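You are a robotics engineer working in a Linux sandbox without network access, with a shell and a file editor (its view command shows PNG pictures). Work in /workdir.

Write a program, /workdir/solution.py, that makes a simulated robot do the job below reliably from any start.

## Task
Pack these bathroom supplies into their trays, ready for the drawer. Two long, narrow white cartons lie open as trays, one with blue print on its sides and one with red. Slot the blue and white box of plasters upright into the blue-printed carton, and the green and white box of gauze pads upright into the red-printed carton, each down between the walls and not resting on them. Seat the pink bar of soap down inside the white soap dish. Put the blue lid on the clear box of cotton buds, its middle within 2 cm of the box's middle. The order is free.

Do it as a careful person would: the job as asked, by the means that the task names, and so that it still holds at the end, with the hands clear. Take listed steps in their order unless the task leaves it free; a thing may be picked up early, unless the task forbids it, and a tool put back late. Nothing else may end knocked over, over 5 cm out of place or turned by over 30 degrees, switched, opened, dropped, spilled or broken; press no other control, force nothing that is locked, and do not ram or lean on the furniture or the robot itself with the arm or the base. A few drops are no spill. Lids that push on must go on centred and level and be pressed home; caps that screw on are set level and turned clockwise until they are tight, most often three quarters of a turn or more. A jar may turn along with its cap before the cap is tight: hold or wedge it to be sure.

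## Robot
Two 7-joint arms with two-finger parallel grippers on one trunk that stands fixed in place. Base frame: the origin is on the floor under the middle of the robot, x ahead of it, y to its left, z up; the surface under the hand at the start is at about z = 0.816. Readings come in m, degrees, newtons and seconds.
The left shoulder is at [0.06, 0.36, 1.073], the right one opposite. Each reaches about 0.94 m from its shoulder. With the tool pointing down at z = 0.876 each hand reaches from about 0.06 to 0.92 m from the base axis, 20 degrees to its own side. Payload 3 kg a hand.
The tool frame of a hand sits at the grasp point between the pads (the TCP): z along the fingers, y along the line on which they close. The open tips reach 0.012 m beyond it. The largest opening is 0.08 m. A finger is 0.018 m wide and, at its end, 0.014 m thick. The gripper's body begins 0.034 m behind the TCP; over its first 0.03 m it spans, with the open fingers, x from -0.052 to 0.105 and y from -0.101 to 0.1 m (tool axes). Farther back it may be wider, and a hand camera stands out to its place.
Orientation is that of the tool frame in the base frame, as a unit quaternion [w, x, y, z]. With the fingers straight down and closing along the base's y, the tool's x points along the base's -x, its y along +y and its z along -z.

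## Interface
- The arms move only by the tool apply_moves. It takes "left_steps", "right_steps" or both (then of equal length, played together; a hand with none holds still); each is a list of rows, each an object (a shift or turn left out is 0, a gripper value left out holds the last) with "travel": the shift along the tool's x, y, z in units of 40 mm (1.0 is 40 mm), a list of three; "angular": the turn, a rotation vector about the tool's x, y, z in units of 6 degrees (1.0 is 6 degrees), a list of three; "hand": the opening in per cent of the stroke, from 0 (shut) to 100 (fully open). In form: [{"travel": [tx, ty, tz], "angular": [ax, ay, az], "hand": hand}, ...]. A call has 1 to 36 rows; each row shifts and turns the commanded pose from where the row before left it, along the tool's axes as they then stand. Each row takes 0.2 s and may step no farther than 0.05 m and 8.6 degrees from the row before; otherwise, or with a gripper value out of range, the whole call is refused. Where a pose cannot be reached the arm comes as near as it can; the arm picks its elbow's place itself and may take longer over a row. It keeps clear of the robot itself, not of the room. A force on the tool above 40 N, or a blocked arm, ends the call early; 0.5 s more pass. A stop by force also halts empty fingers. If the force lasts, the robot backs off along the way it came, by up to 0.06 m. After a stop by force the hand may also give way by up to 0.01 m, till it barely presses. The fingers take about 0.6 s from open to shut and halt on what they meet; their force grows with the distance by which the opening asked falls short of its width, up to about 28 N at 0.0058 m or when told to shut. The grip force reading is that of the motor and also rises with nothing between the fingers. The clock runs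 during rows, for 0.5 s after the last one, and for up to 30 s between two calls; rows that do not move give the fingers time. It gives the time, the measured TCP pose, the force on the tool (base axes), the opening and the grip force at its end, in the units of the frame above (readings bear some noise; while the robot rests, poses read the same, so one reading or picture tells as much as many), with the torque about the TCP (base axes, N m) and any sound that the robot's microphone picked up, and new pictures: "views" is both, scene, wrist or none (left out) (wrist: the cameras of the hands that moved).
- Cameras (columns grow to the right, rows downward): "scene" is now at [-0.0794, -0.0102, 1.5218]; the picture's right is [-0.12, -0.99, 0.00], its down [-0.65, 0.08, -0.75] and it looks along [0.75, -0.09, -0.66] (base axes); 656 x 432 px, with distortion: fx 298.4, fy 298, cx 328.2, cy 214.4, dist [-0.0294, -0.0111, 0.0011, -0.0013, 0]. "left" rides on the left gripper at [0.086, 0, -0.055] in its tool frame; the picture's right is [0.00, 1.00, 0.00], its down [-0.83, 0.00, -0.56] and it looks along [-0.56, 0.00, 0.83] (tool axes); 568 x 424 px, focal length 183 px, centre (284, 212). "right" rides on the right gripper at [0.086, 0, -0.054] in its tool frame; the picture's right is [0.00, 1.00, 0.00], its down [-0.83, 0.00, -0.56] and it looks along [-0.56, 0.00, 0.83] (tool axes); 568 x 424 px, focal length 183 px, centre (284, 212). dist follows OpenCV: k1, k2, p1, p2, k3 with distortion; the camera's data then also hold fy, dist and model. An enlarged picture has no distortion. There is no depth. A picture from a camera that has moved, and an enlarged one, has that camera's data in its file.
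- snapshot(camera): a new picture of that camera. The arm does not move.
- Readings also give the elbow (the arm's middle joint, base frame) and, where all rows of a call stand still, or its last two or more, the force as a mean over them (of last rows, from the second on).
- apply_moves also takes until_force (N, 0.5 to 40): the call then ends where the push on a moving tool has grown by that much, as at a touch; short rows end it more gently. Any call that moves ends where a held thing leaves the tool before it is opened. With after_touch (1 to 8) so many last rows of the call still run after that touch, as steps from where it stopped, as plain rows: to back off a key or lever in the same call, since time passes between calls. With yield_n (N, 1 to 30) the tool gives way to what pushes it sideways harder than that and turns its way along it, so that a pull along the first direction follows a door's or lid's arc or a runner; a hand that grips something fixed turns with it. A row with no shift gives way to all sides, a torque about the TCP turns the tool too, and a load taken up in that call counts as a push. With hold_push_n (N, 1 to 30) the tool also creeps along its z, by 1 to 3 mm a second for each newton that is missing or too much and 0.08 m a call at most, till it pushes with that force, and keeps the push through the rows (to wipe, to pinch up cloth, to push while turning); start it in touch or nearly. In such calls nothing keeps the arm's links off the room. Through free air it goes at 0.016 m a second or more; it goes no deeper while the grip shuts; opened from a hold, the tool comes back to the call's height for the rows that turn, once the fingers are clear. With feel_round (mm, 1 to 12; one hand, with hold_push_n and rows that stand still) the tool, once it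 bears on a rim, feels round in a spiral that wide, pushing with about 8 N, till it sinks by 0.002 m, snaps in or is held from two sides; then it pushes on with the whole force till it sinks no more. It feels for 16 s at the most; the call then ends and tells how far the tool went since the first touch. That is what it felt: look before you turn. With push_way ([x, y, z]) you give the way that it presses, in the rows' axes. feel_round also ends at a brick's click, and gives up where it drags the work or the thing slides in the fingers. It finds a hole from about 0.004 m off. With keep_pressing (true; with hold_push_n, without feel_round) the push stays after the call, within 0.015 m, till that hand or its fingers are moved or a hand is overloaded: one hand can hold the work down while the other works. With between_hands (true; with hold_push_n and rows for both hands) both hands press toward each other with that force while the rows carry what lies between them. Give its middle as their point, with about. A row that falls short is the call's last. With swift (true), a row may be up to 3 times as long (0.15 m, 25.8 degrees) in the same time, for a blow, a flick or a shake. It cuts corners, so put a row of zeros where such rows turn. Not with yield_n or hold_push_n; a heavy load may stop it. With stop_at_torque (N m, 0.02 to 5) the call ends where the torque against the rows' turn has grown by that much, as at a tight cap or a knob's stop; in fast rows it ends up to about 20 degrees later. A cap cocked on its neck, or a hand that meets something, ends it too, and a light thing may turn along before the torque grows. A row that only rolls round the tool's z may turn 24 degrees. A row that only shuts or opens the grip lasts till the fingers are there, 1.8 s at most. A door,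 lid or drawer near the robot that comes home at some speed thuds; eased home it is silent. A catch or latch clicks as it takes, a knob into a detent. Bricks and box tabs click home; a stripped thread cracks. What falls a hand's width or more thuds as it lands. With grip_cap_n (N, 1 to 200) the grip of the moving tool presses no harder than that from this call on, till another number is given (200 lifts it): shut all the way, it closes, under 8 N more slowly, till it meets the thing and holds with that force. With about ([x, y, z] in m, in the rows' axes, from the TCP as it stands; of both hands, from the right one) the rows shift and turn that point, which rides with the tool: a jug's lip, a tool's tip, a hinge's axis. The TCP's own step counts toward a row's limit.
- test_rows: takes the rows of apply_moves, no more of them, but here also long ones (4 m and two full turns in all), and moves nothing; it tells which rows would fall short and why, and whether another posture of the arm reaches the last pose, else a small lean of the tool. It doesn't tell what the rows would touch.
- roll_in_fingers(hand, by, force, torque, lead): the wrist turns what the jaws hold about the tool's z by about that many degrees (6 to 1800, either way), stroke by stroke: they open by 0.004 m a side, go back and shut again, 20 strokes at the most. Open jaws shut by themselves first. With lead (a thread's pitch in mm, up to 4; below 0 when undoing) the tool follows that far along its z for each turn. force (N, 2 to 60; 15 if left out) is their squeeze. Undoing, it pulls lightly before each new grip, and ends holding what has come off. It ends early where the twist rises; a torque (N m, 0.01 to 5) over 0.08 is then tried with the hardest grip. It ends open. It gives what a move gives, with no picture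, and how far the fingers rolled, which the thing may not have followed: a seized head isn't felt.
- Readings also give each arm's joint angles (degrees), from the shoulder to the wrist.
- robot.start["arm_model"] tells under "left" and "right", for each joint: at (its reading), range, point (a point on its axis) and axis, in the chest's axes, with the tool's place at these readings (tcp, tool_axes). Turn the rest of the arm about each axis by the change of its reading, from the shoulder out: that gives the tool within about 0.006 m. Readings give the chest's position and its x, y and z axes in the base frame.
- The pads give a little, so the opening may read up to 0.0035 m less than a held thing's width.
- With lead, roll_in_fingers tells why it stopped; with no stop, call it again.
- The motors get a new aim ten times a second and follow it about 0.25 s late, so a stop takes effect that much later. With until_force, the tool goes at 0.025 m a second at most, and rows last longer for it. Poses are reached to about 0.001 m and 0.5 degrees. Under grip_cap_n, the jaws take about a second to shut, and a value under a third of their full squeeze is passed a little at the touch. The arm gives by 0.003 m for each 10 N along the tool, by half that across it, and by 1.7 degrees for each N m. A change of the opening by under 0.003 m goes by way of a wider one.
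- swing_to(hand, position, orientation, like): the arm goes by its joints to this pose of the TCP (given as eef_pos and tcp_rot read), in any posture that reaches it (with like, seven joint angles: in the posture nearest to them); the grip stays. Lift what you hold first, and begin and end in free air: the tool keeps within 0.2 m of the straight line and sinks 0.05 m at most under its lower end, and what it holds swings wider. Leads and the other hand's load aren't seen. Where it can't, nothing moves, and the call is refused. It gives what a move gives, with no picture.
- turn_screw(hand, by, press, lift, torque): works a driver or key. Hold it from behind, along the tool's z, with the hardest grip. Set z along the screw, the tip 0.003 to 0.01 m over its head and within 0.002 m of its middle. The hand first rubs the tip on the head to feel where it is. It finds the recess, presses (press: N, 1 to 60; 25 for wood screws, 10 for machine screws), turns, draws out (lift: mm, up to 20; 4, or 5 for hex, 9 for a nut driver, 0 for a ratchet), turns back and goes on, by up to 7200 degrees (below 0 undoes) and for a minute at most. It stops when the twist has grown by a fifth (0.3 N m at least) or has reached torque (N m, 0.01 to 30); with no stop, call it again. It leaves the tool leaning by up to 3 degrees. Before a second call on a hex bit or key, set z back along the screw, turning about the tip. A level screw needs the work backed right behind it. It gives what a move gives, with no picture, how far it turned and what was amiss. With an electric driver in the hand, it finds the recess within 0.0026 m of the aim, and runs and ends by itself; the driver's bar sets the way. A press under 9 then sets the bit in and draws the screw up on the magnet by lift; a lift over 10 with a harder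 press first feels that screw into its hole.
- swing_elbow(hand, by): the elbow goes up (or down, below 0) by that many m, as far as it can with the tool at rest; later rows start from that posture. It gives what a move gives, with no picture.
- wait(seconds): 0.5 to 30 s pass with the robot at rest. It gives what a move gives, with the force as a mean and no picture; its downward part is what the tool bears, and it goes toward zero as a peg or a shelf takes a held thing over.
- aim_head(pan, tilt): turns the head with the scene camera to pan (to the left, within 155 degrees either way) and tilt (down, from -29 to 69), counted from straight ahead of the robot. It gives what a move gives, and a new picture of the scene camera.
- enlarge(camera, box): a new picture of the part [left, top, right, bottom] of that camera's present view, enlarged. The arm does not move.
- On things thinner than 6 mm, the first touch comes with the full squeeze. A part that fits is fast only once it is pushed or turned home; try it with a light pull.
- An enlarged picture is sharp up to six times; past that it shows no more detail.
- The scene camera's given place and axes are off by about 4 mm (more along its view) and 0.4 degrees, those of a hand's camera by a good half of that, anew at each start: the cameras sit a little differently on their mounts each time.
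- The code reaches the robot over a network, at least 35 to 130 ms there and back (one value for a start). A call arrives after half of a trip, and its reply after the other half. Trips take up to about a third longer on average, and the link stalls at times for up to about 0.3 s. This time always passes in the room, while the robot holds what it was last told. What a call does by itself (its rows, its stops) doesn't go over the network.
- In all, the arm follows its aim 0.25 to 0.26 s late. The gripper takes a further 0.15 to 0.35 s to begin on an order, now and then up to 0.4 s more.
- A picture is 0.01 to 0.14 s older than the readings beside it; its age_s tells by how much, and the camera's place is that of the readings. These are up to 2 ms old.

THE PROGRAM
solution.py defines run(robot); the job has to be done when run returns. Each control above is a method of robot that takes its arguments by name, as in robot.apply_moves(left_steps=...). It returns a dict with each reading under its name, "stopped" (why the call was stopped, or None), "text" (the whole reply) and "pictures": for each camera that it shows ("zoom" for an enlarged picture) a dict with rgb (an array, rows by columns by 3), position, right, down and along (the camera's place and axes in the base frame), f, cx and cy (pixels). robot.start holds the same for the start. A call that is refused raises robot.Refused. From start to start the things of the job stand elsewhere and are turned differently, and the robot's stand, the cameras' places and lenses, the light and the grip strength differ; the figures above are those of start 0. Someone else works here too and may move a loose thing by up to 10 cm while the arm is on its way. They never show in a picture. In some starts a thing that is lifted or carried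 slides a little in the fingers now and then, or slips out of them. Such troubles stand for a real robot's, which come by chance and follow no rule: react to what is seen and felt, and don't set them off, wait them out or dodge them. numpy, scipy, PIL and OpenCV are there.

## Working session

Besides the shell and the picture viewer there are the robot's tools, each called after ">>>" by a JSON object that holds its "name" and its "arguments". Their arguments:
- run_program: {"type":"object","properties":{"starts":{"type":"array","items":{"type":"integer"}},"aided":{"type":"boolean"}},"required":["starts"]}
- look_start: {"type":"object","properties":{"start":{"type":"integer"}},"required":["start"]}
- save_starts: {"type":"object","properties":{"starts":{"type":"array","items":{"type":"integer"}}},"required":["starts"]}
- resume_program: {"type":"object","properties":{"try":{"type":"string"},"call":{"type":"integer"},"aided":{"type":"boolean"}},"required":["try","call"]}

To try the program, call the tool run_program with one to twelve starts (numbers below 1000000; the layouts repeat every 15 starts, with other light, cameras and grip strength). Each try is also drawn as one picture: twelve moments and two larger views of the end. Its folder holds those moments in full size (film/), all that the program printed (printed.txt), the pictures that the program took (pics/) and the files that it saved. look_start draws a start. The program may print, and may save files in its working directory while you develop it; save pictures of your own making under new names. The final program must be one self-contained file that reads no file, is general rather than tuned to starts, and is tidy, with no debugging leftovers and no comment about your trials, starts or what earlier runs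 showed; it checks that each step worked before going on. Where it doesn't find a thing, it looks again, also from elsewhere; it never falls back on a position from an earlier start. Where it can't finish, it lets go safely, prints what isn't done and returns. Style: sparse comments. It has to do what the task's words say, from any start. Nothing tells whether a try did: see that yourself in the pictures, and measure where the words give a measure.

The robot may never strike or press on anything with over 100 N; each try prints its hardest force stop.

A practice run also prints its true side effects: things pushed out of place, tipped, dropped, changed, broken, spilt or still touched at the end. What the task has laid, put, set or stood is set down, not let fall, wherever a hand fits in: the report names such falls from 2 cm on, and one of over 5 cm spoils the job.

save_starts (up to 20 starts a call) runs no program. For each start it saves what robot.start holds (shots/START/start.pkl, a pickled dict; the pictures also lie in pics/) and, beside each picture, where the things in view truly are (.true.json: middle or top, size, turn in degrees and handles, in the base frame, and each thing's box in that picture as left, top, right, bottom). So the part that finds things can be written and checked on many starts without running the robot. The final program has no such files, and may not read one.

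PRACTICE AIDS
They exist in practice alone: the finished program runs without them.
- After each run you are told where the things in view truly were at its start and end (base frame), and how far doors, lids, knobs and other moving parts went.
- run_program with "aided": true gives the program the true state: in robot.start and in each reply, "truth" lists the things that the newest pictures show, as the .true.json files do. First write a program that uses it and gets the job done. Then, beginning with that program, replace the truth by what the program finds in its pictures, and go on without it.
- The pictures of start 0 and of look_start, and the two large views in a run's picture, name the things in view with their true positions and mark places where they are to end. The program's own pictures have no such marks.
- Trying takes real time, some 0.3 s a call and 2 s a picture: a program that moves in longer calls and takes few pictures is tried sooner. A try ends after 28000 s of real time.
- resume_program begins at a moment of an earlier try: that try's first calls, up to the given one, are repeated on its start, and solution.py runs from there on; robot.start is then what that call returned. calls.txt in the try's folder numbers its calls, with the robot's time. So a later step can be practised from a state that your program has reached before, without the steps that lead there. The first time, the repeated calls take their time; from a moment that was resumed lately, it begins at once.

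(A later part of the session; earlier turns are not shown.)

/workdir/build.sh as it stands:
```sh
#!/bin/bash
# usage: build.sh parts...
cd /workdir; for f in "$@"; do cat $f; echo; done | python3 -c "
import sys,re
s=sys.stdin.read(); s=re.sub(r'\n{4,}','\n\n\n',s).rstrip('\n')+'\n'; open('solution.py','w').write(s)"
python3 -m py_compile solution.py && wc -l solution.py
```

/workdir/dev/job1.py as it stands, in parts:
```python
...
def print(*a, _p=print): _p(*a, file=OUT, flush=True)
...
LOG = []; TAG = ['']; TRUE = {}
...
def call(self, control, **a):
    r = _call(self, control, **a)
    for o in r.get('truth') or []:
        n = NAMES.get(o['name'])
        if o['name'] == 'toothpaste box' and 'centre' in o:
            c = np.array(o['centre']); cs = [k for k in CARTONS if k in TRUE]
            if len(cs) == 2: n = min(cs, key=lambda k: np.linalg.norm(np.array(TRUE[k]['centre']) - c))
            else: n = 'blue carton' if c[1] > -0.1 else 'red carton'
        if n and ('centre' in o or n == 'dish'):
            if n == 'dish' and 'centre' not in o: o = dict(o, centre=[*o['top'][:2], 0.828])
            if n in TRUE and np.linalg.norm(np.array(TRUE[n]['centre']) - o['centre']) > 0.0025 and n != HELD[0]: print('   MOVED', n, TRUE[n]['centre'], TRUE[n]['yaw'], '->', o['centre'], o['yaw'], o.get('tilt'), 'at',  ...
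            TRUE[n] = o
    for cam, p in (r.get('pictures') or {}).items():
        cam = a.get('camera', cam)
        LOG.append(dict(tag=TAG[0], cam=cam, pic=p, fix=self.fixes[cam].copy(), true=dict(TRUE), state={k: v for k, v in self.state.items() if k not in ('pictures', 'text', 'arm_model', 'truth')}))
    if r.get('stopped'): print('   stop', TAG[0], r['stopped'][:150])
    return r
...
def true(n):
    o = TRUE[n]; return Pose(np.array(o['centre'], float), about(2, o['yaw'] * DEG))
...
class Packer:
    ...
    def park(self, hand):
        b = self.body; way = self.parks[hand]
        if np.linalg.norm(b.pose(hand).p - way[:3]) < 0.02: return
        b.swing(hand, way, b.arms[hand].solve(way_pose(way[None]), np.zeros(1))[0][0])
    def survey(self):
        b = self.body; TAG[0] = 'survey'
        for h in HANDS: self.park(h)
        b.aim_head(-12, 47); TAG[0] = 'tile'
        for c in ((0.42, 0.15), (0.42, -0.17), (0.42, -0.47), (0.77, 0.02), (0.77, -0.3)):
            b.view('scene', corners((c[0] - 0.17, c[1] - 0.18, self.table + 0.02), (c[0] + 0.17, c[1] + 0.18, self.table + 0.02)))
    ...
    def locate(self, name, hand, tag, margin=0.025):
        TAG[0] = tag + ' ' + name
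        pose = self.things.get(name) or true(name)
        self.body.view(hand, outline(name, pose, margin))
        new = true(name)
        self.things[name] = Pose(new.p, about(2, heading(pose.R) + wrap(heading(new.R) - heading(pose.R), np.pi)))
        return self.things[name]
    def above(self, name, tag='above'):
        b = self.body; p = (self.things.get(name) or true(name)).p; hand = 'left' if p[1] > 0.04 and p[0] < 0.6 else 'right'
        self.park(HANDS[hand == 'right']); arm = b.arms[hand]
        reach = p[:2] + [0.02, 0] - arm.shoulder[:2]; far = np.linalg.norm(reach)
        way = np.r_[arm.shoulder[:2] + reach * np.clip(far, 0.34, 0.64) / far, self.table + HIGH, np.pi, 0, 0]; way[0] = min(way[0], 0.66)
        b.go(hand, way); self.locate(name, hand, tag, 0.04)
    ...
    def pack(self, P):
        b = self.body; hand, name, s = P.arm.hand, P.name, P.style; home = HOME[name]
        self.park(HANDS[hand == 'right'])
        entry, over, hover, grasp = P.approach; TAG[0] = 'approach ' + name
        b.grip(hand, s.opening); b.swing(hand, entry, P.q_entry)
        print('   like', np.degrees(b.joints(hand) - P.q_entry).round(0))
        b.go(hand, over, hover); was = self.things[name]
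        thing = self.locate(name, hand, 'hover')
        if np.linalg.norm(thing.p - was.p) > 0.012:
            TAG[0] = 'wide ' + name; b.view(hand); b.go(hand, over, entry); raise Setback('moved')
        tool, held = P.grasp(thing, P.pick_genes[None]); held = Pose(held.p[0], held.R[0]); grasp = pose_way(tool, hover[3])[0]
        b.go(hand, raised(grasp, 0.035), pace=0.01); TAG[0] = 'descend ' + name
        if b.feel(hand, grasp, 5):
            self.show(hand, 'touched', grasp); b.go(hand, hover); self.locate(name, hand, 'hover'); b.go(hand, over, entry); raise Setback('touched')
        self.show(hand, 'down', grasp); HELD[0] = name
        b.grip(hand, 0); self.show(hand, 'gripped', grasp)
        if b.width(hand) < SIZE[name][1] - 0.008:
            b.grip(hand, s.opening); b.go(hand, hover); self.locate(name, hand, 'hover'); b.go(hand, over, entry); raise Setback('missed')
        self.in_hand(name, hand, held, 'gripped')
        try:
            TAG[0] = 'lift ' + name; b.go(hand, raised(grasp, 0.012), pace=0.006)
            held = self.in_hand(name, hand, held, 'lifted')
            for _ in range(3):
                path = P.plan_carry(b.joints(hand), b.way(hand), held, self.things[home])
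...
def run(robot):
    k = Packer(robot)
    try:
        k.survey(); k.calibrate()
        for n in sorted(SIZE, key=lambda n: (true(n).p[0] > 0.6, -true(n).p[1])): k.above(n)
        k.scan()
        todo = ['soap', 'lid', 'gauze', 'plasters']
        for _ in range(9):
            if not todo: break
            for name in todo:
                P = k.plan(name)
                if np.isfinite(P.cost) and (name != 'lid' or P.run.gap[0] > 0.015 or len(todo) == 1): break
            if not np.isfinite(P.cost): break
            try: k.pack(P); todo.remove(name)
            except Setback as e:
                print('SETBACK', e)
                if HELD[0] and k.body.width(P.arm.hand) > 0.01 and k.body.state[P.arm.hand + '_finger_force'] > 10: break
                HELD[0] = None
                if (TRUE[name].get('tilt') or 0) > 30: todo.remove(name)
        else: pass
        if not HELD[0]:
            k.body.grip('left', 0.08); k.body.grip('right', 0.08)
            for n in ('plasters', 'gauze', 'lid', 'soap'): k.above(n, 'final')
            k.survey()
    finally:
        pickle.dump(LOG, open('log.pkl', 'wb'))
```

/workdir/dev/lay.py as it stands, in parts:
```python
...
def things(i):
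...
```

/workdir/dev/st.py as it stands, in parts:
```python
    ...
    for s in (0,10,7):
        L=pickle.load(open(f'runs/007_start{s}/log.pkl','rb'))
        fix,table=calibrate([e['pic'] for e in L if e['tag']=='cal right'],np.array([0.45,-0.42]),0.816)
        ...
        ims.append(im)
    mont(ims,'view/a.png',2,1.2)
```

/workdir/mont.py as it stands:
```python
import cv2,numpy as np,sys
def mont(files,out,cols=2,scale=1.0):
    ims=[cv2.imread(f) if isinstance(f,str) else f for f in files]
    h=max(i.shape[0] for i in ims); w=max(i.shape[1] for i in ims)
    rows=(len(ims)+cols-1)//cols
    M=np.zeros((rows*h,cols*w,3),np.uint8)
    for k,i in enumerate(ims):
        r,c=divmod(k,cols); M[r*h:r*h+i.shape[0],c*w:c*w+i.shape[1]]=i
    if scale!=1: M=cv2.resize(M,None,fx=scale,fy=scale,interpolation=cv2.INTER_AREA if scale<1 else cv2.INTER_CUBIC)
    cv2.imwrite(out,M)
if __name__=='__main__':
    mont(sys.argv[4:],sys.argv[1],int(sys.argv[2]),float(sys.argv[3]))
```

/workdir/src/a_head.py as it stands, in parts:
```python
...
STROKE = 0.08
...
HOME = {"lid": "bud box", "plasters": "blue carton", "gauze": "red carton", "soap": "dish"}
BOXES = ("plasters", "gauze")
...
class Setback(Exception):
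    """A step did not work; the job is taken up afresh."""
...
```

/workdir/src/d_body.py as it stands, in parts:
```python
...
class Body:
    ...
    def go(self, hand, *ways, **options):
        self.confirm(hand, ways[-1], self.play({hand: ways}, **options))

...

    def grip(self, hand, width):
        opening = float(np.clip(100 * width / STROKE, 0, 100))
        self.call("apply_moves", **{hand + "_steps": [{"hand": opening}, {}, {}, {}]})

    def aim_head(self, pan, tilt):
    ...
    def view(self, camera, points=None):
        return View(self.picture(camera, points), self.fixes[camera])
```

>>> {"name": "run_program", "arguments": {"starts": [1,2,3,4,5,6,7], "aided": true}}

```text
start 1: the program ran to its end; ended at 249 s after 166 calls; force stops 0; side effects: none; picture: runs/013_start1/film.png
truly, at the start (base frame, m): box of plasters middle [0.423, 0.169, 0.868], turned 42.0 degrees; toothpaste box top [0.52, -0.02, 0.819], turned -90.0 degrees; box of gauze pads middle [0.428, -0.017, 0.868], turned 146.0 degrees; toothpaste box top [0.52, -0.3, 0.819], turned -90.0 degrees; bar of soap middle [0.754, -0.221, 0.831], turned 160.0 degrees; soap dish top [0.891, -0.189, 0.826], turned 4.0 degrees; cotton bud box lid middle [0.408, -0.505, 0.822], turned -90.0 degrees; cotton bud box middle [0.431, -0.167, 0.829], turned -69.0 degrees; toothpaste box middle [0.52, -0.3, 0.835], turned -90.0 degrees; hairbrush middle [0.646, -0.46, 0.836], turned -96.0 degrees; toothbrush middle [0.63, 0.05, 0.824], turned -95.0 degrees; toothbrush button middle [0.785, -0.33, 0.906], slid to -0.0 (shut 0.0, open 0.002); toothpaste box middle [0.52, -0.02, 0.835], turned -90.0 degrees; electric toothbrush middle [0.8, -0.33, 0.923], turned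 -90.0 degrees; toothbrush middle [0.7, 0.06, 0.824], turned -86.0 degrees; comb middle [0.64, -0.2, 0.818], turned -83.0 degrees
truly, at the end (base frame, m): box of plasters middle [0.52, -0.019, 0.871], turned 90.0 degrees; toothpaste box top [0.52, -0.02, 0.819], turned -90.0 degrees; box of gauze pads middle [0.52, -0.3, 0.871], turned 90.0 degrees; toothpaste box top [0.52, -0.3, 0.819], turned -90.0 degrees; bar of soap middle [0.891, -0.193, 0.84], turned -177.0 degrees; soap dish top [0.892, -0.197, 0.826], turned 3.0 degrees; cotton bud box lid middle [0.429, -0.166, 0.84], turned -69.0 degrees; cotton bud box middle [0.43, -0.167, 0.829], turned -69.0 degrees
truly, parts that move: toothbrush button slides from 0 (shut) to 2 (open) mm: -0 at the start, -0 to -0 on the way, -0 at the end; top supply drawer slides from 0 (shut) to 400 (open) mm: 0 at the start, 0 to 0 on the way, 0 at the end

start 2: the program ran to its end; ended at 257 s after 166 calls; force stops 0; side effects: none; picture: runs/013_start2/film.png
truly, at the start (base frame, m): box of plasters middle [0.373, 0.126, 0.868], turned -129.0 degrees; toothpaste box top [0.462, -0.039, 0.819], turned 102.0 degrees; box of gauze pads middle [0.345, -0.013, 0.868], turned -160.0 degrees; toothpaste box top [0.47, -0.3, 0.819], turned -90.0 degrees; bar of soap middle [0.68, -0.24, 0.831], turned 78.0 degrees; soap dish top [0.848, -0.206, 0.826], turned 146.0 degrees; cotton bud box lid middle [0.451, -0.461, 0.822], turned -90.0 degrees; cotton bud box middle [0.36, -0.18, 0.829], turned -90.0 degrees; toothbrush middle [0.65, 0.06, 0.824], turned -86.0 degrees; toothbrush middle [0.58, 0.05, 0.824], turned -95.0 degrees; tumbler middle [0.78, 0.13, 0.862], turned -90.0 degrees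; toothpaste box middle [0.47, -0.3, 0.835], turned -90.0 degrees; toothbrush pot middle [0.82, 0.0, 0.866], turned -90.0 degrees; hairbrush middle [0.596, -0.46, 0.836], turned -96.0 degrees; toothpaste box middle [0.462, -0.039, 0.835], turned 102.0 degrees; electric toothbrush middle [0.75, -0.33, 0.923], turned -90.0 degrees
truly, at the end (base frame, m): box of plasters middle [0.463, -0.038, 0.871], turned -78.0 degrees; toothpaste box top [0.462, -0.039, 0.819], turned 102.0 degrees; box of gauze pads middle [0.469, -0.3, 0.871], turned 90.0 degrees; toothpaste box top [0.47, -0.3, 0.819], turned -90.0 degrees; bar of soap middle [0.848, -0.207, 0.84], turned 145.0 degrees; soap dish top [0.848, -0.206, 0.826], turned 146.0 degrees; cotton bud box lid middle [0.358, -0.178, 0.84], turned 90.0 degrees; cotton bud box middle [0.358, -0.179, 0.829], turned -90.0 degrees; hairbrush middle [0.596, -0.46, 0.836], turned -96.0 degrees
truly, parts that move: toothbrush button slides from 0 (shut) to 2 (open) mm: -0 at the start, -0 to -0 on the way, -0 at the end; hair dryer switch slides from 0 (shut) to 16 (open) mm: 0 at the start, 0 to 0 on the way, 0 at the end; top supply drawer slides from 0 (shut) to 400 (open) mm: 0 at the start, 0 to 0 on the way, 0 at the end

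start 3: the program ran to its end; ended at 245 s after 166 calls; force stops 0; side effects: plaster box broken; picture: runs/013_start3/film.png
truly, at the start (base frame, m): box of plasters middle [0.43, 0.152, 0.868], turned -167.0 degrees; toothpaste box top [0.52, 0.03, 0.819], turned -90.0 degrees; box of gauze pads middle [0.4, 0.05, 0.868], turned -90.0 degrees; toothpaste box top [0.52, -0.25, 0.819], turned -90.0 degrees; bar of soap middle [0.729, -0.119, 0.831], turned 119.0 degrees; soap dish top [0.882, -0.078, 0.826], turned -103.0 degrees; cotton bud box lid middle [0.539, -0.405, 0.822], turned -90.0 degrees; cotton bud box middle [0.399, -0.134, 0.829], turned 4.0 degrees; toothbrush middle [0.7, 0.11, 0.824], turned -86.0 degrees; toothbrush middle [0.63, 0.1, 0.824], turned -95.0 degrees; tumbler middle [0.83, 0.18, 0.862], turned -90.0 degrees; toothpaste box middle [0.52, -0.25, 0.835], turned -90.0 degrees; toothbrush pot middle [0.87, 0.05, 0.866], turned -90.0 degrees; toothpaste box middle [0.52, 0.03, 0.835], turned -90.0 degrees; cotton bud middle [0.399, -0.155, 0.822], turned 4.0 degrees; cotton bud middle [0.4, -0.149, 0.822], turned 4.0 degrees
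truly, at the end (base frame, m): box of plasters middle [0.521, 0.031, 0.871], turned -89.0 degrees; toothpaste box top [0.52, 0.03, 0.819], turned -90.0 degrees; box of gauze pads middle [0.519, -0.249, 0.871], turned -90.0 degrees; toothpaste box top [0.52, -0.25, 0.819], turned -90.0 degrees; bar of soap middle [0.889, -0.077, 0.84], turned 75.0 degrees; soap dish top [0.881, -0.078, 0.826], turned -103.0 degrees; cotton bud box lid middle [0.398, -0.133, 0.84], turned 4.0 degrees; cotton bud box middle [0.398, -0.133, 0.829], turned 4.0 degrees
truly, parts that move: toothbrush button slides from 0 (shut) to 2 (open) mm: -0 at the start, -0 to -0 on the way, -0 at the end; top supply drawer slides from 0 (shut) to 400 (open) mm: 0 at the start, 0 to 0 on the way, 0 at the end; hair dryer switch slides from 0 (shut) to 16 (open) mm: 0 at the start, 0 to 0 on the way, 0 at the end; top toiletry drawer slides from 0 (shut) to 400 (open) mm: 0 at the start, 0 to 0 on the way, 0 at the end

start 4: the program ran to its end; ended at 223 s after 145 calls; force stops 0; side effects: plaster box broken; plaster box broken; picture: runs/013_start4/film.png
truly, at the start (base frame, m): box of plasters middle [0.375, 0.229, 0.868], turned -18.0 degrees; toothpaste box top [0.47, 0.08, 0.819], turned -90.0 degrees; box of gauze pads middle [0.35, 0.1, 0.868], turned -90.0 degrees; toothpaste box top [0.47, -0.2, 0.819], turned -90.0 degrees; bar of soap middle [0.719, 0.085, 0.831], turned 80.0 degrees; soap dish top [0.827, -0.123, 0.826], turned 126.0 degrees; cotton bud box lid middle [0.353, -0.194, 0.822], turned -90.0 degrees; cotton bud box middle [0.377, -0.067, 0.829], turned 45.0 degrees; toothpaste box middle [0.47, -0.2, 0.835], turned -90.0 degrees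; comb middle [0.59, -0.1, 0.818], turned -83.0 degrees; cotton bud middle [0.391, -0.083, 0.822], turned 45.0 degrees; cotton bud middle [0.388, -0.078, 0.822], turned 45.0 degrees; cotton bud middle [0.384, -0.072, 0.822], turned 45.0 degrees; cotton bud middle [0.377, -0.07, 0.822], turned 45.0 degrees; cotton bud middle [0.374, -0.064, 0.822], turned 45.0 degrees; cotton bud middle [0.371, -0.058, 0.822], turned 45.0 degrees
truly, at the end (base frame, m): box of plasters middle [0.47, 0.08, 0.871], turned -90.0 degrees; toothpaste box top [0.47, 0.08, 0.819], turned -90.0 degrees; box of gauze pads middle [0.471, -0.2, 0.871], turned -90.0 degrees; toothpaste box top [0.47, -0.2, 0.819], turned -90.0 degrees; bar of soap middle [0.826, -0.122, 0.84], turned -52.0 degrees; soap dish top [0.823, -0.125, 0.826], turned 127.0 degrees; cotton bud box lid middle [0.353, -0.194, 0.822], turned -90.0 degrees; cotton bud box middle [0.377, -0.067, 0.829], turned 45.0 degrees
truly, parts that move: toothbrush button slides from 0 (shut) to 2 (open) mm: -0 at the start, -0 to -0 on the way, -0 at the end; hair dryer switch slides from 0 (shut) to 16 (open) mm: 0 at the start, 0 to 0 on the way, 0 at the end; top supply drawer slides from 0 (shut) to 400 (open) mm: 0 at the start, 0 to 0 on the way, 0 at the end

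start 5: the program ran to its end; ended at 246 s after 166 calls; force stops 0; side effects: none; picture: runs/013_start5/film.png
truly, at the start (base frame, m): box of plasters middle [0.384, 0.158, 0.868], turned -155.0 degrees; toothpaste box top [0.47, 0.03, 0.819], turned -90.0 degrees; box of gauze pads middle [0.347, 0.066, 0.868], turned 128.0 degrees; toothpaste box top [0.47, -0.25, 0.819], turned -90.0 degrees; bar of soap middle [0.697, -0.191, 0.831], turned -86.0 degrees; soap dish top [0.824, -0.159, 0.826], turned -172.0 degrees; cotton bud box lid middle [0.464, -0.489, 0.822], turned -90.0 degrees; cotton bud box middle [0.35, -0.113, 0.829], turned -14.0 degrees; toothbrush middle [0.65, 0.11, 0.824], turned -86.0 degrees; toothbrush middle [0.58, 0.1, 0.824], turned -95.0 degrees; tumbler middle [0.78, 0.18, 0.862], turned -90.0 degrees; toothbrush pot middle [0.82, 0.05, 0.866], turned -90.0 degrees; toothpaste box middle [0.47, -0.25, 0.835], turned -90.0 degrees; toothpaste box middle [0.47, 0.03, 0.835], turned -90.0 degrees; lid middle [0.97, 0.12, 1.017], turned -100.0 degrees; toothbrush button middle [0.735, -0.28, 0.906], slid to -0.0 (shut 0.0, open 0.002)
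truly, at the end (base frame, m): box of plasters middle [0.47, 0.03, 0.871], turned -90.0 degrees; toothpaste box top [0.47, 0.03, 0.819], turned -90.0 degrees; box of gauze pads middle [0.471, -0.249, 0.871], turned 90.0 degrees; toothpaste box top [0.47, -0.25, 0.819], turned -90.0 degrees; bar of soap middle [0.825, -0.162, 0.84], turned 7.0 degrees; soap dish top [0.824, -0.159, 0.826], turned -172.0 degrees; cotton bud box lid middle [0.348, -0.114, 0.84], turned -14.0 degrees; cotton bud box middle [0.35, -0.113, 0.829], turned -14.0 degrees
truly, parts that move: toothbrush button slides from 0 (shut) to 2 (open) mm: -0 at the start, -0 to -0 on the way, -0 at the end; hair dryer switch slides from 0 (shut) to 16 (open) mm: 0 at the start, 0 to 0 on the way, 0 at the end; top supply drawer slides from 0 (shut) to 400 (open) mm: 0 at the start, 0 to 0 on the way, 0 at the end

start 6: the program ran to its end; ended at 264 s after 168 calls; force stops 0; side effects: plaster box broken; picture: runs/013_start6/film.png
truly, at the start (base frame, m): box of plasters middle [0.393, 0.258, 0.868], turned -170.0 degrees; toothpaste box top [0.457, 0.131, 0.819], turned -78.0 degrees; box of gauze pads middle [0.35, 0.15, 0.868], turned -90.0 degrees; toothpaste box top [0.47, -0.15, 0.819], turned -90.0 degrees; bar of soap middle [0.708, 0.015, 0.831], turned 9.0 degrees; soap dish top [0.866, -0.1, 0.826], turned 97.0 degrees; cotton bud box lid middle [0.318, -0.231, 0.822], turned -90.0 degrees; cotton bud box middle [0.369, -0.046, 0.829], turned 68.0 degrees; toothpaste box middle [0.47, -0.15, 0.835], turned -90.0 degrees; toothbrush button middle [0.735, -0.18, 0.906], slid to -0.0 (shut 0.0, open 0.002); electric toothbrush middle [0.75, -0.18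, 0.923], turned -90.0 degrees; comb middle [0.59, -0.05, 0.818], turned -83.0 degrees; hairbrush middle [0.596, -0.31, 0.836], turned -96.0 degrees; cotton bud middle [0.388, -0.055, 0.822], turned 68.0 degrees; cotton bud middle [0.383, -0.052, 0.822], turned 68.0 degrees; cotton bud middle [0.377, -0.048, 0.822], turned 68.0 degrees
truly, at the end (base frame, m): box of plasters middle [0.456, 0.131, 0.871], turned 102.0 degrees; toothpaste box top [0.457, 0.131, 0.819], turned -78.0 degrees; box of gauze pads middle [0.471, -0.15, 0.871], turned -90.0 degrees; toothpaste box top [0.47, -0.15, 0.819], turned -90.0 degrees; bar of soap middle [0.871, -0.099, 0.84], turned 98.0 degrees; soap dish top [0.864, -0.1, 0.826], turned 98.0 degrees; cotton bud box lid middle [0.371, -0.045, 0.84], turned -112.0 degrees; cotton bud box middle [0.37, -0.045, 0.829], turned 68.0 degrees; small plastic bowl middle [0.625, -0.665, 0.852], turned -90.0 degrees
truly, parts that move: toothbrush button slides from 0 (shut) to 2 (open) mm: -0 at the start, -0 to -0 on the way, -0 at the end; hair dryer switch slides from 0 (shut) to 16 (open) mm: 0 at the start, 0 to 0 on the way, 0 at the end; top supply drawer slides from 0 (shut) to 400 (open) mm: 0 at the start, 0 to 0 on the way, 0 at the end

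start 7: the program crashed; ended at 85 s after 68 calls; force stops 0; side effects: none; picture: runs/013_start7/film.png
truly, at the start (base frame, m): box of plasters middle [0.434, 0.234, 0.868], turned 137.0 degrees; toothpaste box top [0.516, 0.091, 0.819], turned -56.0 degrees; box of gauze pads middle [0.389, 0.083, 0.868], turned 9.0 degrees; toothpaste box top [0.52, -0.2, 0.819], turned -90.0 degrees; bar of soap middle [0.725, -0.159, 0.831], turned -77.0 degrees; soap dish top [0.892, -0.126, 0.826], turned 66.0 degrees; cotton bud box lid middle [0.499, -0.397, 0.822], turned -90.0 degrees; cotton bud box middle [0.41, -0.08, 0.829], turned -90.0 degrees; toothpaste box middle [0.516, 0.091, 0.835], turned -56.0 degrees; toothpaste box middle [0.52, -0.2, 0.835], turned -90.0 degrees; toothbrush middle [0.63, 0.15, 0.824], turned -95.0 degrees; hairbrush middle [0.646, -0.36, 0.836], turned -96.0 degrees; toothbrush middle [0.7, 0.16, 0.824], turned -86.0 degrees; electric toothbrush middle [0.8, -0.23, 0.923], turned -90.0 degrees; cotton bud middle [0.433, -0.08, 0.822], turned -90.0 degrees; comb middle [0.64, -0.1, 0.818], turned -83.0 degrees
truly, at the end (base frame, m): box of plasters middle [0.434, 0.234, 0.868], turned 137.0 degrees; toothpaste box top [0.516, 0.091, 0.819], turned -56.0 degrees; box of gauze pads middle [0.389, 0.083, 0.868], turned 9.0 degrees; toothpaste box top [0.52, -0.2, 0.819], turned -90.0 degrees; bar of soap middle [0.738, -0.237, 0.831], turned -68.0 degrees; soap dish top [0.892, -0.126, 0.826], turned 66.0 degrees; cotton bud box lid middle [0.499, -0.397, 0.822], turned -90.0 degrees; cotton bud box middle [0.41, -0.08, 0.829], turned -90.0 degrees; toothbrush button middle [0.785, -0.23, 0.906], slid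 to -0.0 (shut 0.0, open 0.002); electric toothbrush middle [0.8, -0.23, 0.923], turned -90.0 degrees; comb middle [0.64, -0.1, 0.818], turned -83.0 degrees; soap dish middle [0.892, -0.126, 0.828], turned 66.0 degrees; toothpaste box middle [0.52, -0.2, 0.835], turned -90.0 degrees; hairbrush middle [0.646, -0.36, 0.836], turned -96.0 degrees; toothbrush charger middle [0.9, -0.33, 0.833], turned -90.0 degrees; toothbrush pot middle [0.87, 0.1, 0.866], turned -90.0 degrees
truly, parts that move: toothbrush button slides from 0 (shut) to 2 (open) mm: -0 at the start, -0 to -0 on the way, -0 at the end; hair dryer switch slides from 0 (shut) to 16 (open) mm: 0 at the start, 0 to 0 on the way, 0 at the end; top supply drawer slides from 0 (shut) to 400 (open) mm: 0 at the start, 0 to 0 on the way, 0 at the end
Traceback (most recent call last):
  File "solution.py", line 872, in run
    try: k.pack(P); todo.remove(name)
         ~~~~~~^^^
  File "solution.py", line 810, in pack
    thing = self.locate(name, hand, 'hover')
  File "solution.py", line 755, in locate
    self.body.view(hand, outline(name, pose, margin))
    ~~~~~~~~~~~~~~^^^^^^^^^^^^^^^^^^^^^^^^^^^^^^^^^^^
  File "solution.py", line 690, in view
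    return View(self.picture(camera, points), self.fixes[camera])
                ~~~~~~~~~~~~^^^^^^^^^^^^^^^^
  File "solution.py", line 687, in picture
    return self.call("enlarge", camera=camera, box=box)["pictures"]["zoom"]
           ~~~~~~~~~^^^^^^^^^^^^^^^^^^^^^^^^^^^^^^^^^^^
  File "solution.py", line 711, in call
    if n in TRUE and np.linalg.norm(np.array(TRUE[n]['centre']) - o['centre']) > 0.0025 and n != HELD[0]: print('   MOVED', n, TRUE[n]['centre'], TRUE[n]['yaw'], '->', o['centre'], o['yaw'], o.get('tilt'), 'at', TAG[0], r['time'])
                                                                                                                                                                                                                            ~^^^^^^^^
KeyError: 'time'
```

```bash
cd /workdir; for d in runs/013_*; do echo "== $d"; grep -E "^plan|MOVED|RESULT|SETB|LOST|unsound|^cal|wall|  touch t" $d/out.txt | cut -c1-140; done
```

```text
== runs/013_start1
cal right [ 2.8657  1.2936 -0.0163] [ 0.0123 -0.1738 -0.0322] 0.8159457998091773 405
cal left [-0.5506  1.1433  8.5591] [ 0.5794 -0.0417  0.1509] 0.8164189960282505 452
wall 1.0997801795885367 [1.09   1.1026 1.1065] 94993
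plan soap right cost 3.9 gap 27 grip -3 strain 0.00 [20. -0.  0.] [-0. -0.]
   touch t 104.2 err [0.2 0.7 0.1] F [-1.2, 1.3, -0.1] w 0.0541
   MOVED dish [0.891, -0.189, 0.828] 4.0 -> [0.892, -0.197, 0.828] 3.0 None at touch soap 105.9
   RESULT soap [-0.8  4.  12. ] 0 tilt 0 z 0.84
plan lid right cost 0.6 gap 32 grip 22 strain 0.00 [0. 0. 0.] [0. 0.]
   touch t 144.9 err [-1.9  1.  -0. ] F [-0.1, 0.2, 0.5] w 0.0706
   RESULT lid [-1.3 -0.6 11. ] 0 tilt 0 z 0.84
plan gauze right cost 0.6 gap 50 grip 15 strain 0.00 [0. 0. 0.] [0. 0.]
   touch t 182.2 err [ 0.5 -0.7  0.4] F [0.1, -0.3, 0.5] w 0.0251
   RESULT gauze [ 0.  0. 36.] 0 tilt 0 z 0.871
plan plasters left cost 0.5 gap 50 grip 15 strain 0.00 [-0.  0.  0.] [0. 0.]
   touch t 219.0 err [-0.3  0.4  0. ] F [0.0, 0.1, 0.6] w 0.0251
   RESULT plasters [-1.  0. 36.] 0 tilt 0 z 0.871
== runs/013_start2
cal right [ 2.6453 -0.5275  2.64  ] [-0.229  -0.064   0.1077] 0.8152080042699024 97
cal left [-1.3639  1.5702 -0.629 ] [-0.0148 -0.0773 -0.1062] 0.8164434897974375 513
wall 1.0503635969996086 [1.0398 1.0534 1.0569] 105867
plan soap right cost 3.5 gap 27 grip -0 strain 0.00 [ 6. -0.  6.] [-1.  2.]
   touch t 104.1 err [-0.6 -0.6  0.5] F [0.2, 0.0, -0.9] w 0.0532
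   RESULT soap [-0.6  0.8 12. ] -1 tilt 0 z 0.84
plan lid right cost 1.1 gap 29 grip 12 strain 0.00 [-4.  0.  0.] [0. 0.]
   touch t 147.6 err [-2.4  2.2  0.3] F [-0.1, -0.3, 1.4] w 0.0704
   RESULT lid [-1.  0. 11.] 0 tilt 0 z 0.84
plan gauze right cost 0.6 gap 36 grip 15 strain 0.00 [0. 0. 0.] [0. 0.]
   touch t 187.6 err [ 0.2 -0.3  0.6] F [-0.8, -0.1, 0.0] w 0.0227
   RESULT gauze [-0. -1. 36.] 0 tilt 0 z 0.871
plan plasters left cost 0.5 gap 50 grip 15 strain 0.00 [-0.  0.  0.] [0. 0.]
   touch t 226.9 err [1.3 0.1 0.1] F [0.3, -0.4, 0.4] w 0.0225
   RESULT plasters [ 0.8 -1.2 36. ] 0 tilt 0 z 0.871
== runs/013_start3
cal right [ 3.3212 -0.0337  1.38  ] [-0.0415 -0.1127 -0.1042] 0.8154870380945997 473
cal left [-1.6173 -0.6993 -4.7145] [ 0.2066 -0.0286 -0.0046] 0.8159869837101633 563
wall 1.0987196974400335 [1.0822 1.1028 1.1092] 99407
plan soap right cost 6.8 gap 28 grip -5 strain 0.34 [-13.   1.  -2.] [-15.  -4.]
   touch t 101.0 err [ 1.2  0.1 -0.1] F [-0.9, 0.1, -1.0] w 0.0535
   RESULT soap [-2.8  7.6 12. ] -2 tilt 0 z 0.84
plan lid right cost 2.7 gap 21 grip 4 strain 0.00 [-1.  0.  0.] [0. 0.]
   touch t 140.3 err [-1.4  1.9  0.5] F [-0.8, 0.6, 0.0] w 0.0703
   RESULT lid [ 0.  0. 11.] 0 tilt 0 z 0.84
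plan gauze right cost 0.6 gap 33 grip 15 strain 0.00 [0. 0. 0.] [0. 0.]
   touch t 179.0 err [-0.6  0.5  0.6] F [0.1, 0.0, 0.0] w 0.0217
   RESULT gauze [-1. -1. 36.] 0 tilt 0 z 0.871
plan plasters left cost 0.5 gap 50 grip 15 strain 0.00 [-0.  0.  0.] [0. 0.]
   touch t 215.8 err [ 0.4  0.6 -0. ] F [0.3, 0.2, 1.0] w 0.0225
   RESULT plasters [-1.  1. 36.] 1 tilt 0 z 0.871
== runs/013_start4
cal right [ 1.4592  1.7336 -4.4602] [0.0162 0.092  0.0472] 0.8155020742550881 606
cal left [ 0.2753 -0.4364  0.1722] [-0.1941 -0.0883 -0.2901] 0.8165691582853096 495
wall 1.0470722667258614 [1.0321 1.0514 1.0552] 102441
plan soap right cost 7.4 gap 21 grip -0 strain 0.00 [-26.   6. -14.] [ 3. -1.]
   touch t 102.9 err [-0.   1.1  0.1] F [-0.3, -0.1, -1.7] w 0.0528
   MOVED dish [0.827, -0.123, 0.828] 126.0 -> [0.823, -0.125, 0.828] 127.0 None at touch soap 104.6
   RESULT soap [ 0.6 -4.2 12. ] 1 tilt 11 z 0.84
plan lid left cost 7.4 gap 8 grip 25 strain 0.00 [0. 0. 0.] [0. 0.]
plan gauze left cost 0.5 gap 32 grip 15 strain 0.00 [1. 0. 0.] [0. 0.]
   touch t 145.4 err [ 0.5 -0.2  0.3] F [0.1, 0.7, 0.3] w 0.0208
   RESULT gauze [ 0.  1. 36.] 0 tilt 0 z 0.871
plan lid right cost inf gap 1 grip 27 strain 0.49 [8. 0. 0.] [0. 0.]
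plan plasters right cost 0.5 gap 50 grip 15 strain 0.00 [0. 0. 0.] [0. 0.]
   touch t 186.9 err [ 0.5 -0.3  0.4] F [0.3, 0.2, 0.5] w 0.0211
   RESULT plasters [ 0.  0. 36.] 0 tilt 0 z 0.871
plan lid right cost inf gap 1 grip 27 strain 0.49 [8. 0. 0.] [0. 0.]
== runs/013_start5
cal right [-0.5094 -1.8628 -2.1175] [-0.2778 -0.2092 -0.018 ] 0.8154136089058437 388
cal left [ 0.5673  0.0749 -0.5393] [-0.0389 -0.17    0.0767] 0.816371519957382 508
wall 1.0474795444709692 [1.0364 1.0512 1.0543] 106725
plan soap right cost 2.6 gap 31 grip 1 strain 0.00 [-7. -1.  3.] [-2. -1.]
   touch t 99.9 err [ 1.5 -0.2  0.8] F [-0.6, -0.1, -1.1] w 0.054
   RESULT soap [-0.6  3.1 12. ] -1 tilt 0 z 0.84
plan lid right cost 4.6 gap 14 grip 17 strain 0.00 [4. 0. 0.] [0. 0.]
plan gauze left cost 0.6 gap 29 grip 15 strain 0.00 [1. 0. 0.] [0. 0.]
   touch t 139.7 err [1.3 0.2 0.6] F [-0.8, 0.8, 0.9] w 0.0244
   RESULT gauze [-1.  1. 36.] 0 tilt 0 z 0.871
plan lid right cost 5.0 gap 13 grip 22 strain 0.18 [2. 0. 0.] [0. 0.]
plan plasters left cost 0.5 gap 50 grip 15 strain 0.00 [0. 0. 0.] [0. 0.]
   touch t 178.1 err [ 0.4 -0.5 -0.4] F [-0.1, -0.4, 1.3] w 0.0246
   RESULT plasters [ 0.  0. 36.] 0 tilt 0 z 0.871
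plan lid right cost 5.2 gap 14 grip 18 strain 0.00 [4. 0. 0.] [0. 0.]
   touch t 218.0 err [-2.4 -0.6  0.3] F [-0.6, -0.6, 0.4] w 0.0704
   RESULT lid [-1.7 -1.5 11. ] 0 tilt 0 z 0.84
== runs/013_start6
cal right [-0.0876  2.4632 -0.8896] [-0.0137 -0.0743  0.0366] 0.8155835142440188 500
cal left [-2.779   0.1542 -0.0897] [0.2096 0.0169 0.1876] 0.8161856803782531 531
wall 1.051645439374441 [1.0424 1.0579 1.0637] 100139
plan soap right cost 7.3 gap 29 grip -5 strain 0.40 [-6.  1. -2.] [-17.  -0.]
   touch t 110.3 err [-1.7  0.5  0. ] F [-0.2, -0.2, -1.2] w 0.0537
   RESULT soap [ 0.  -7.1 12. ] 0 tilt 0 z 0.84
plan lid left cost 0.8 gap 26 grip 22 strain 0.00 [0. 0. 0.] [0. 0.]
   touch t 152.4 err [ 2.3  1.  -0.3] F [0.1, -0.9, 0.5] w 0.0703
   RESULT lid [ 0.4 -0.9 11. ] 0 tilt 0 z 0.84
plan gauze right cost 0.6 gap 43 grip 15 strain 0.00 [0. 0. 0.] [0. 0.]
   touch t 191.8 err [ 0.8 -1.  -0.4] F [-0.3, -1.0, -0.4] w 0.0209
   RESULT gauze [ 0.  1. 36.] 0 tilt 0 z 0.871
plan plasters right cost 0.6 gap 50 grip 15 strain 0.00 [0. 0. 0.] [0. 0.]
   touch t 230.6 err [-0.2  0.9  0.4] F [-0.1, 0.6, 0.4] w 0.0229
   RESULT plasters [-0.2 -1.  36. ] 0 tilt 0 z 0.871
== runs/013_start7
cal right [-0.8184 -1.4934 -4.4813] [-0.1201 -0.2103 -0.1207] 0.8157652077950689 382
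cal left [ 1.3374 -2.3061 -2.6287] [ 0.059  -0.1888 -0.137 ] 0.8163098649294513 540
wall 1.0952489136395587 [1.0802 1.0995 1.103 ] 99222
plan soap right cost 7.5 gap 23 grip -0 strain 0.51 [13.  0. -7.] [-16.  -5.]
   MOVED soap [0.725, -0.159, 0.831] -77.0 -> [0.736, -0.228, 0.831] -68.0 0 at approach soap 84.8
```

```bash
cd /workdir; cat > dev/vl.py <<'E'
# usage: vl.py cols scale run:tag[#k],tag ...
import sys,pickle,glob; sys.path.insert(0,'.')
from mont import mont
import cv2
ims=[]
for a in sys.argv[3:]:
    r,t=a.split(':'); L=pickle.load(open(glob.glob(f'runs/{r}')[0]+'/log.pkl','rb'))
    for tag in t.split(','):
        tag,_,k=tag.partition('#')
        E=[(int(tag),L[int(tag)])] if tag.isdigit() else [(i,e) for i,e in enumerate(L) if e['tag']==tag]
        for i,e in ([E[int(k)]] if k else E):
            im=e['pic']['rgb'][...,::-1].copy(); cv2.putText(im,f"{r[-3:]} {i} {e['tag']}",(3,20),0,0.7,(0,255,255),2); ims.append(im)
mont(ims,'view/a.png',int(sys.argv[1]),float(sys.argv[2]))
E
python3 dev/vl.py 4 0.6 "013_start1:touch soap,after soap" "013_start4:touch soap,after soap" "013_start3:touch soap,after soap" "013_start6:touch soap,after soap"
grep -h "in hand" runs/013_*/out.txt | awk '{print}' | python3 -c "
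import sys,re
for l in sys.stdin:
    v=[float(x) for x in re.findall(r'-?\d+\.\d*|-?\d+',l)]
    if max(map(abs,v[:3]))>2.5 or abs(v[3])>2 or v[4]>2: print(l.strip())"
python3 - <<'E'
import pickle
for s in range(1,7):
    L=pickle.load(open(f'/workdir/runs/013_start{s}/log.pkl','rb'))
    print(s,[(e['cam'][0],e['state'][e['cam']+'_finger_force'],e['state'][e['cam']+'_grip_width']) for e in L if e['tag'].startswith('lifted')])
E
```

```text
in hand gripped [-0.6 -0.2  0.8] yaw -0.9 tilt 5
in hand lifted [ 0.1 -0.1  0.5] yaw -0.8 tilt 5
in hand carried [-0.3 -0.1  0. ] yaw -1.0 tilt 4
in hand touch [-0.2  0.6  0.5] yaw -1.0 tilt 4
in hand carried [-0.4 -0.5 -0.1] yaw 1.8 tilt 14
in hand touch [0.3 0.4 0.5] yaw 1.2 tilt 14
in hand carried [0.  0.1 0.3] yaw 1.3 tilt 15
in hand touch [-0.3 -0.1 -0.3] yaw 1.8 tilt 15
in hand carried [0.3 0.6 0. ] yaw 1.0 tilt 18
in hand touch [-0.5 -0.2 -0.4] yaw 1.0 tilt 18
in hand lifted [ 1.3 -0.3 12.3] yaw 0.0 tilt 0
1 [('r', 23.8, 0.0541), ('r', 24.3, 0.0706), ('r', 23.8, 0.0251), ('l', 23.5, 0.0251)]
2 [('r', 32.4, 0.0532), ('r', 33.3, 0.0704), ('r', 32.9, 0.0227), ('l', 33.2, 0.0225)]
3 [('r', 35.6, 0.0535), ('r', 36.0, 0.0701), ('r', 35.7, 0.0217), ('l', 35.8, 0.0225)]
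4 [('r', 34.8, 0.0528), ('l', 35.0, 0.0208), ('r', 34.5, 0.0211)]
5 [('r', 25.4, 0.054), ('l', 24.6, 0.0244), ('l', 25.7, 0.0246), ('r', 25.0, 0.0705)]
6 [('r', 38.8, 0.0537), ('l', 38.7, 0.0703), ('r', 39.2, 0.0209), ('r', 39.2, 0.023)]
```

View /workdir/view/a.png

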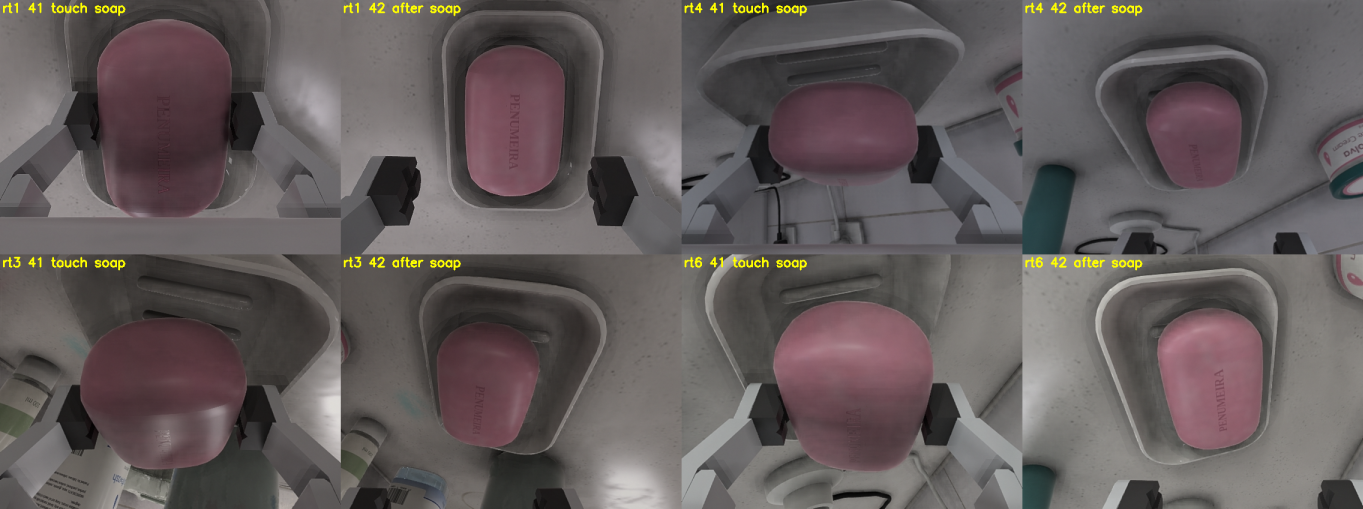

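```bash
cd /workdir; python3 - <<'E'
s=open('src/d_body.py').read()
s=s.replace('''    def grip(self, hand, width):
        opening = float(np.clip(100 * width / STROKE, 0, 100))
        self.call("apply_moves", **{hand + "_steps": [{"hand": opening}, {}, {}, {}]})
''','''    def grip(self, hand, width, force=20):
        rows = [{"hand": float(np.clip(100 * width / STROKE, 0, 100))}, {}, {}, {}]
        self.call("apply_moves", **{hand + "_steps": rows}, grip_cap_n=force)
''')
open('src/d_body.py','w').write(s)
s=open('dev/job1.py').read()
s=s.replace("TAG[0], r['time'])","TAG[0], self.state['time'])")
s=s.replace("            TRUE[n] = o\n","            TRUE[n] = dict(o, seen=len(LOG))\n")
s=s.replace("        new = true(name)\n","        if TRUE[name]['seen'] != len(LOG) - 1: TAG[0] = 'wide ' + name; self.body.view(hand)\n        new = true(name)\n")
s=s.replace("b.grip(hand, 0); self.show","b.grip(hand, 0, 15 if name in BOXES else 22); self.show")
s=s.replace("TAG[0] = 'wide ' + name; b.view(hand); b.go(hand, over, entry); raise Setback('moved')","TAG[0] = 'wide ' + name; b.view(hand); b.go(hand, over, entry); self.park(hand); self.things[name] = true(name); self.above(name); raise Setback('moved')")
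s=s.replace("P.run.gap[0] > 0.015","P.run.gap[0] > 0.006")
s=s.replace("            k.survey()\n    finally","            k.survey()\n        print('END', [(n, ((true(n).p - true(h).p) @ true(h).R * 1e3).round().tolist(), TRUE[n].get('tilt')) for n, h in HOME.items()])\n    finally")
open('dev/job1.py','w').write(s)
import pickle
L=pickle.load(open('runs/013_start4/log.pkl','rb')); print(L[-1]['true']['soap'])
E
./build.sh src/a_head.py src/b_arm.py src/c_plan.py src/e_view.py src/d_body.py dev/job1.py
```

```text
{'name': 'bar of soap', 'centre': [0.826, -0.122, 0.84], 'size': [0.087, 0.057, 0.03], 'yaw': -52.0, 'tilt': 11, 'foot_top_z': [0.82, 0.861]}
886 solution.py
```

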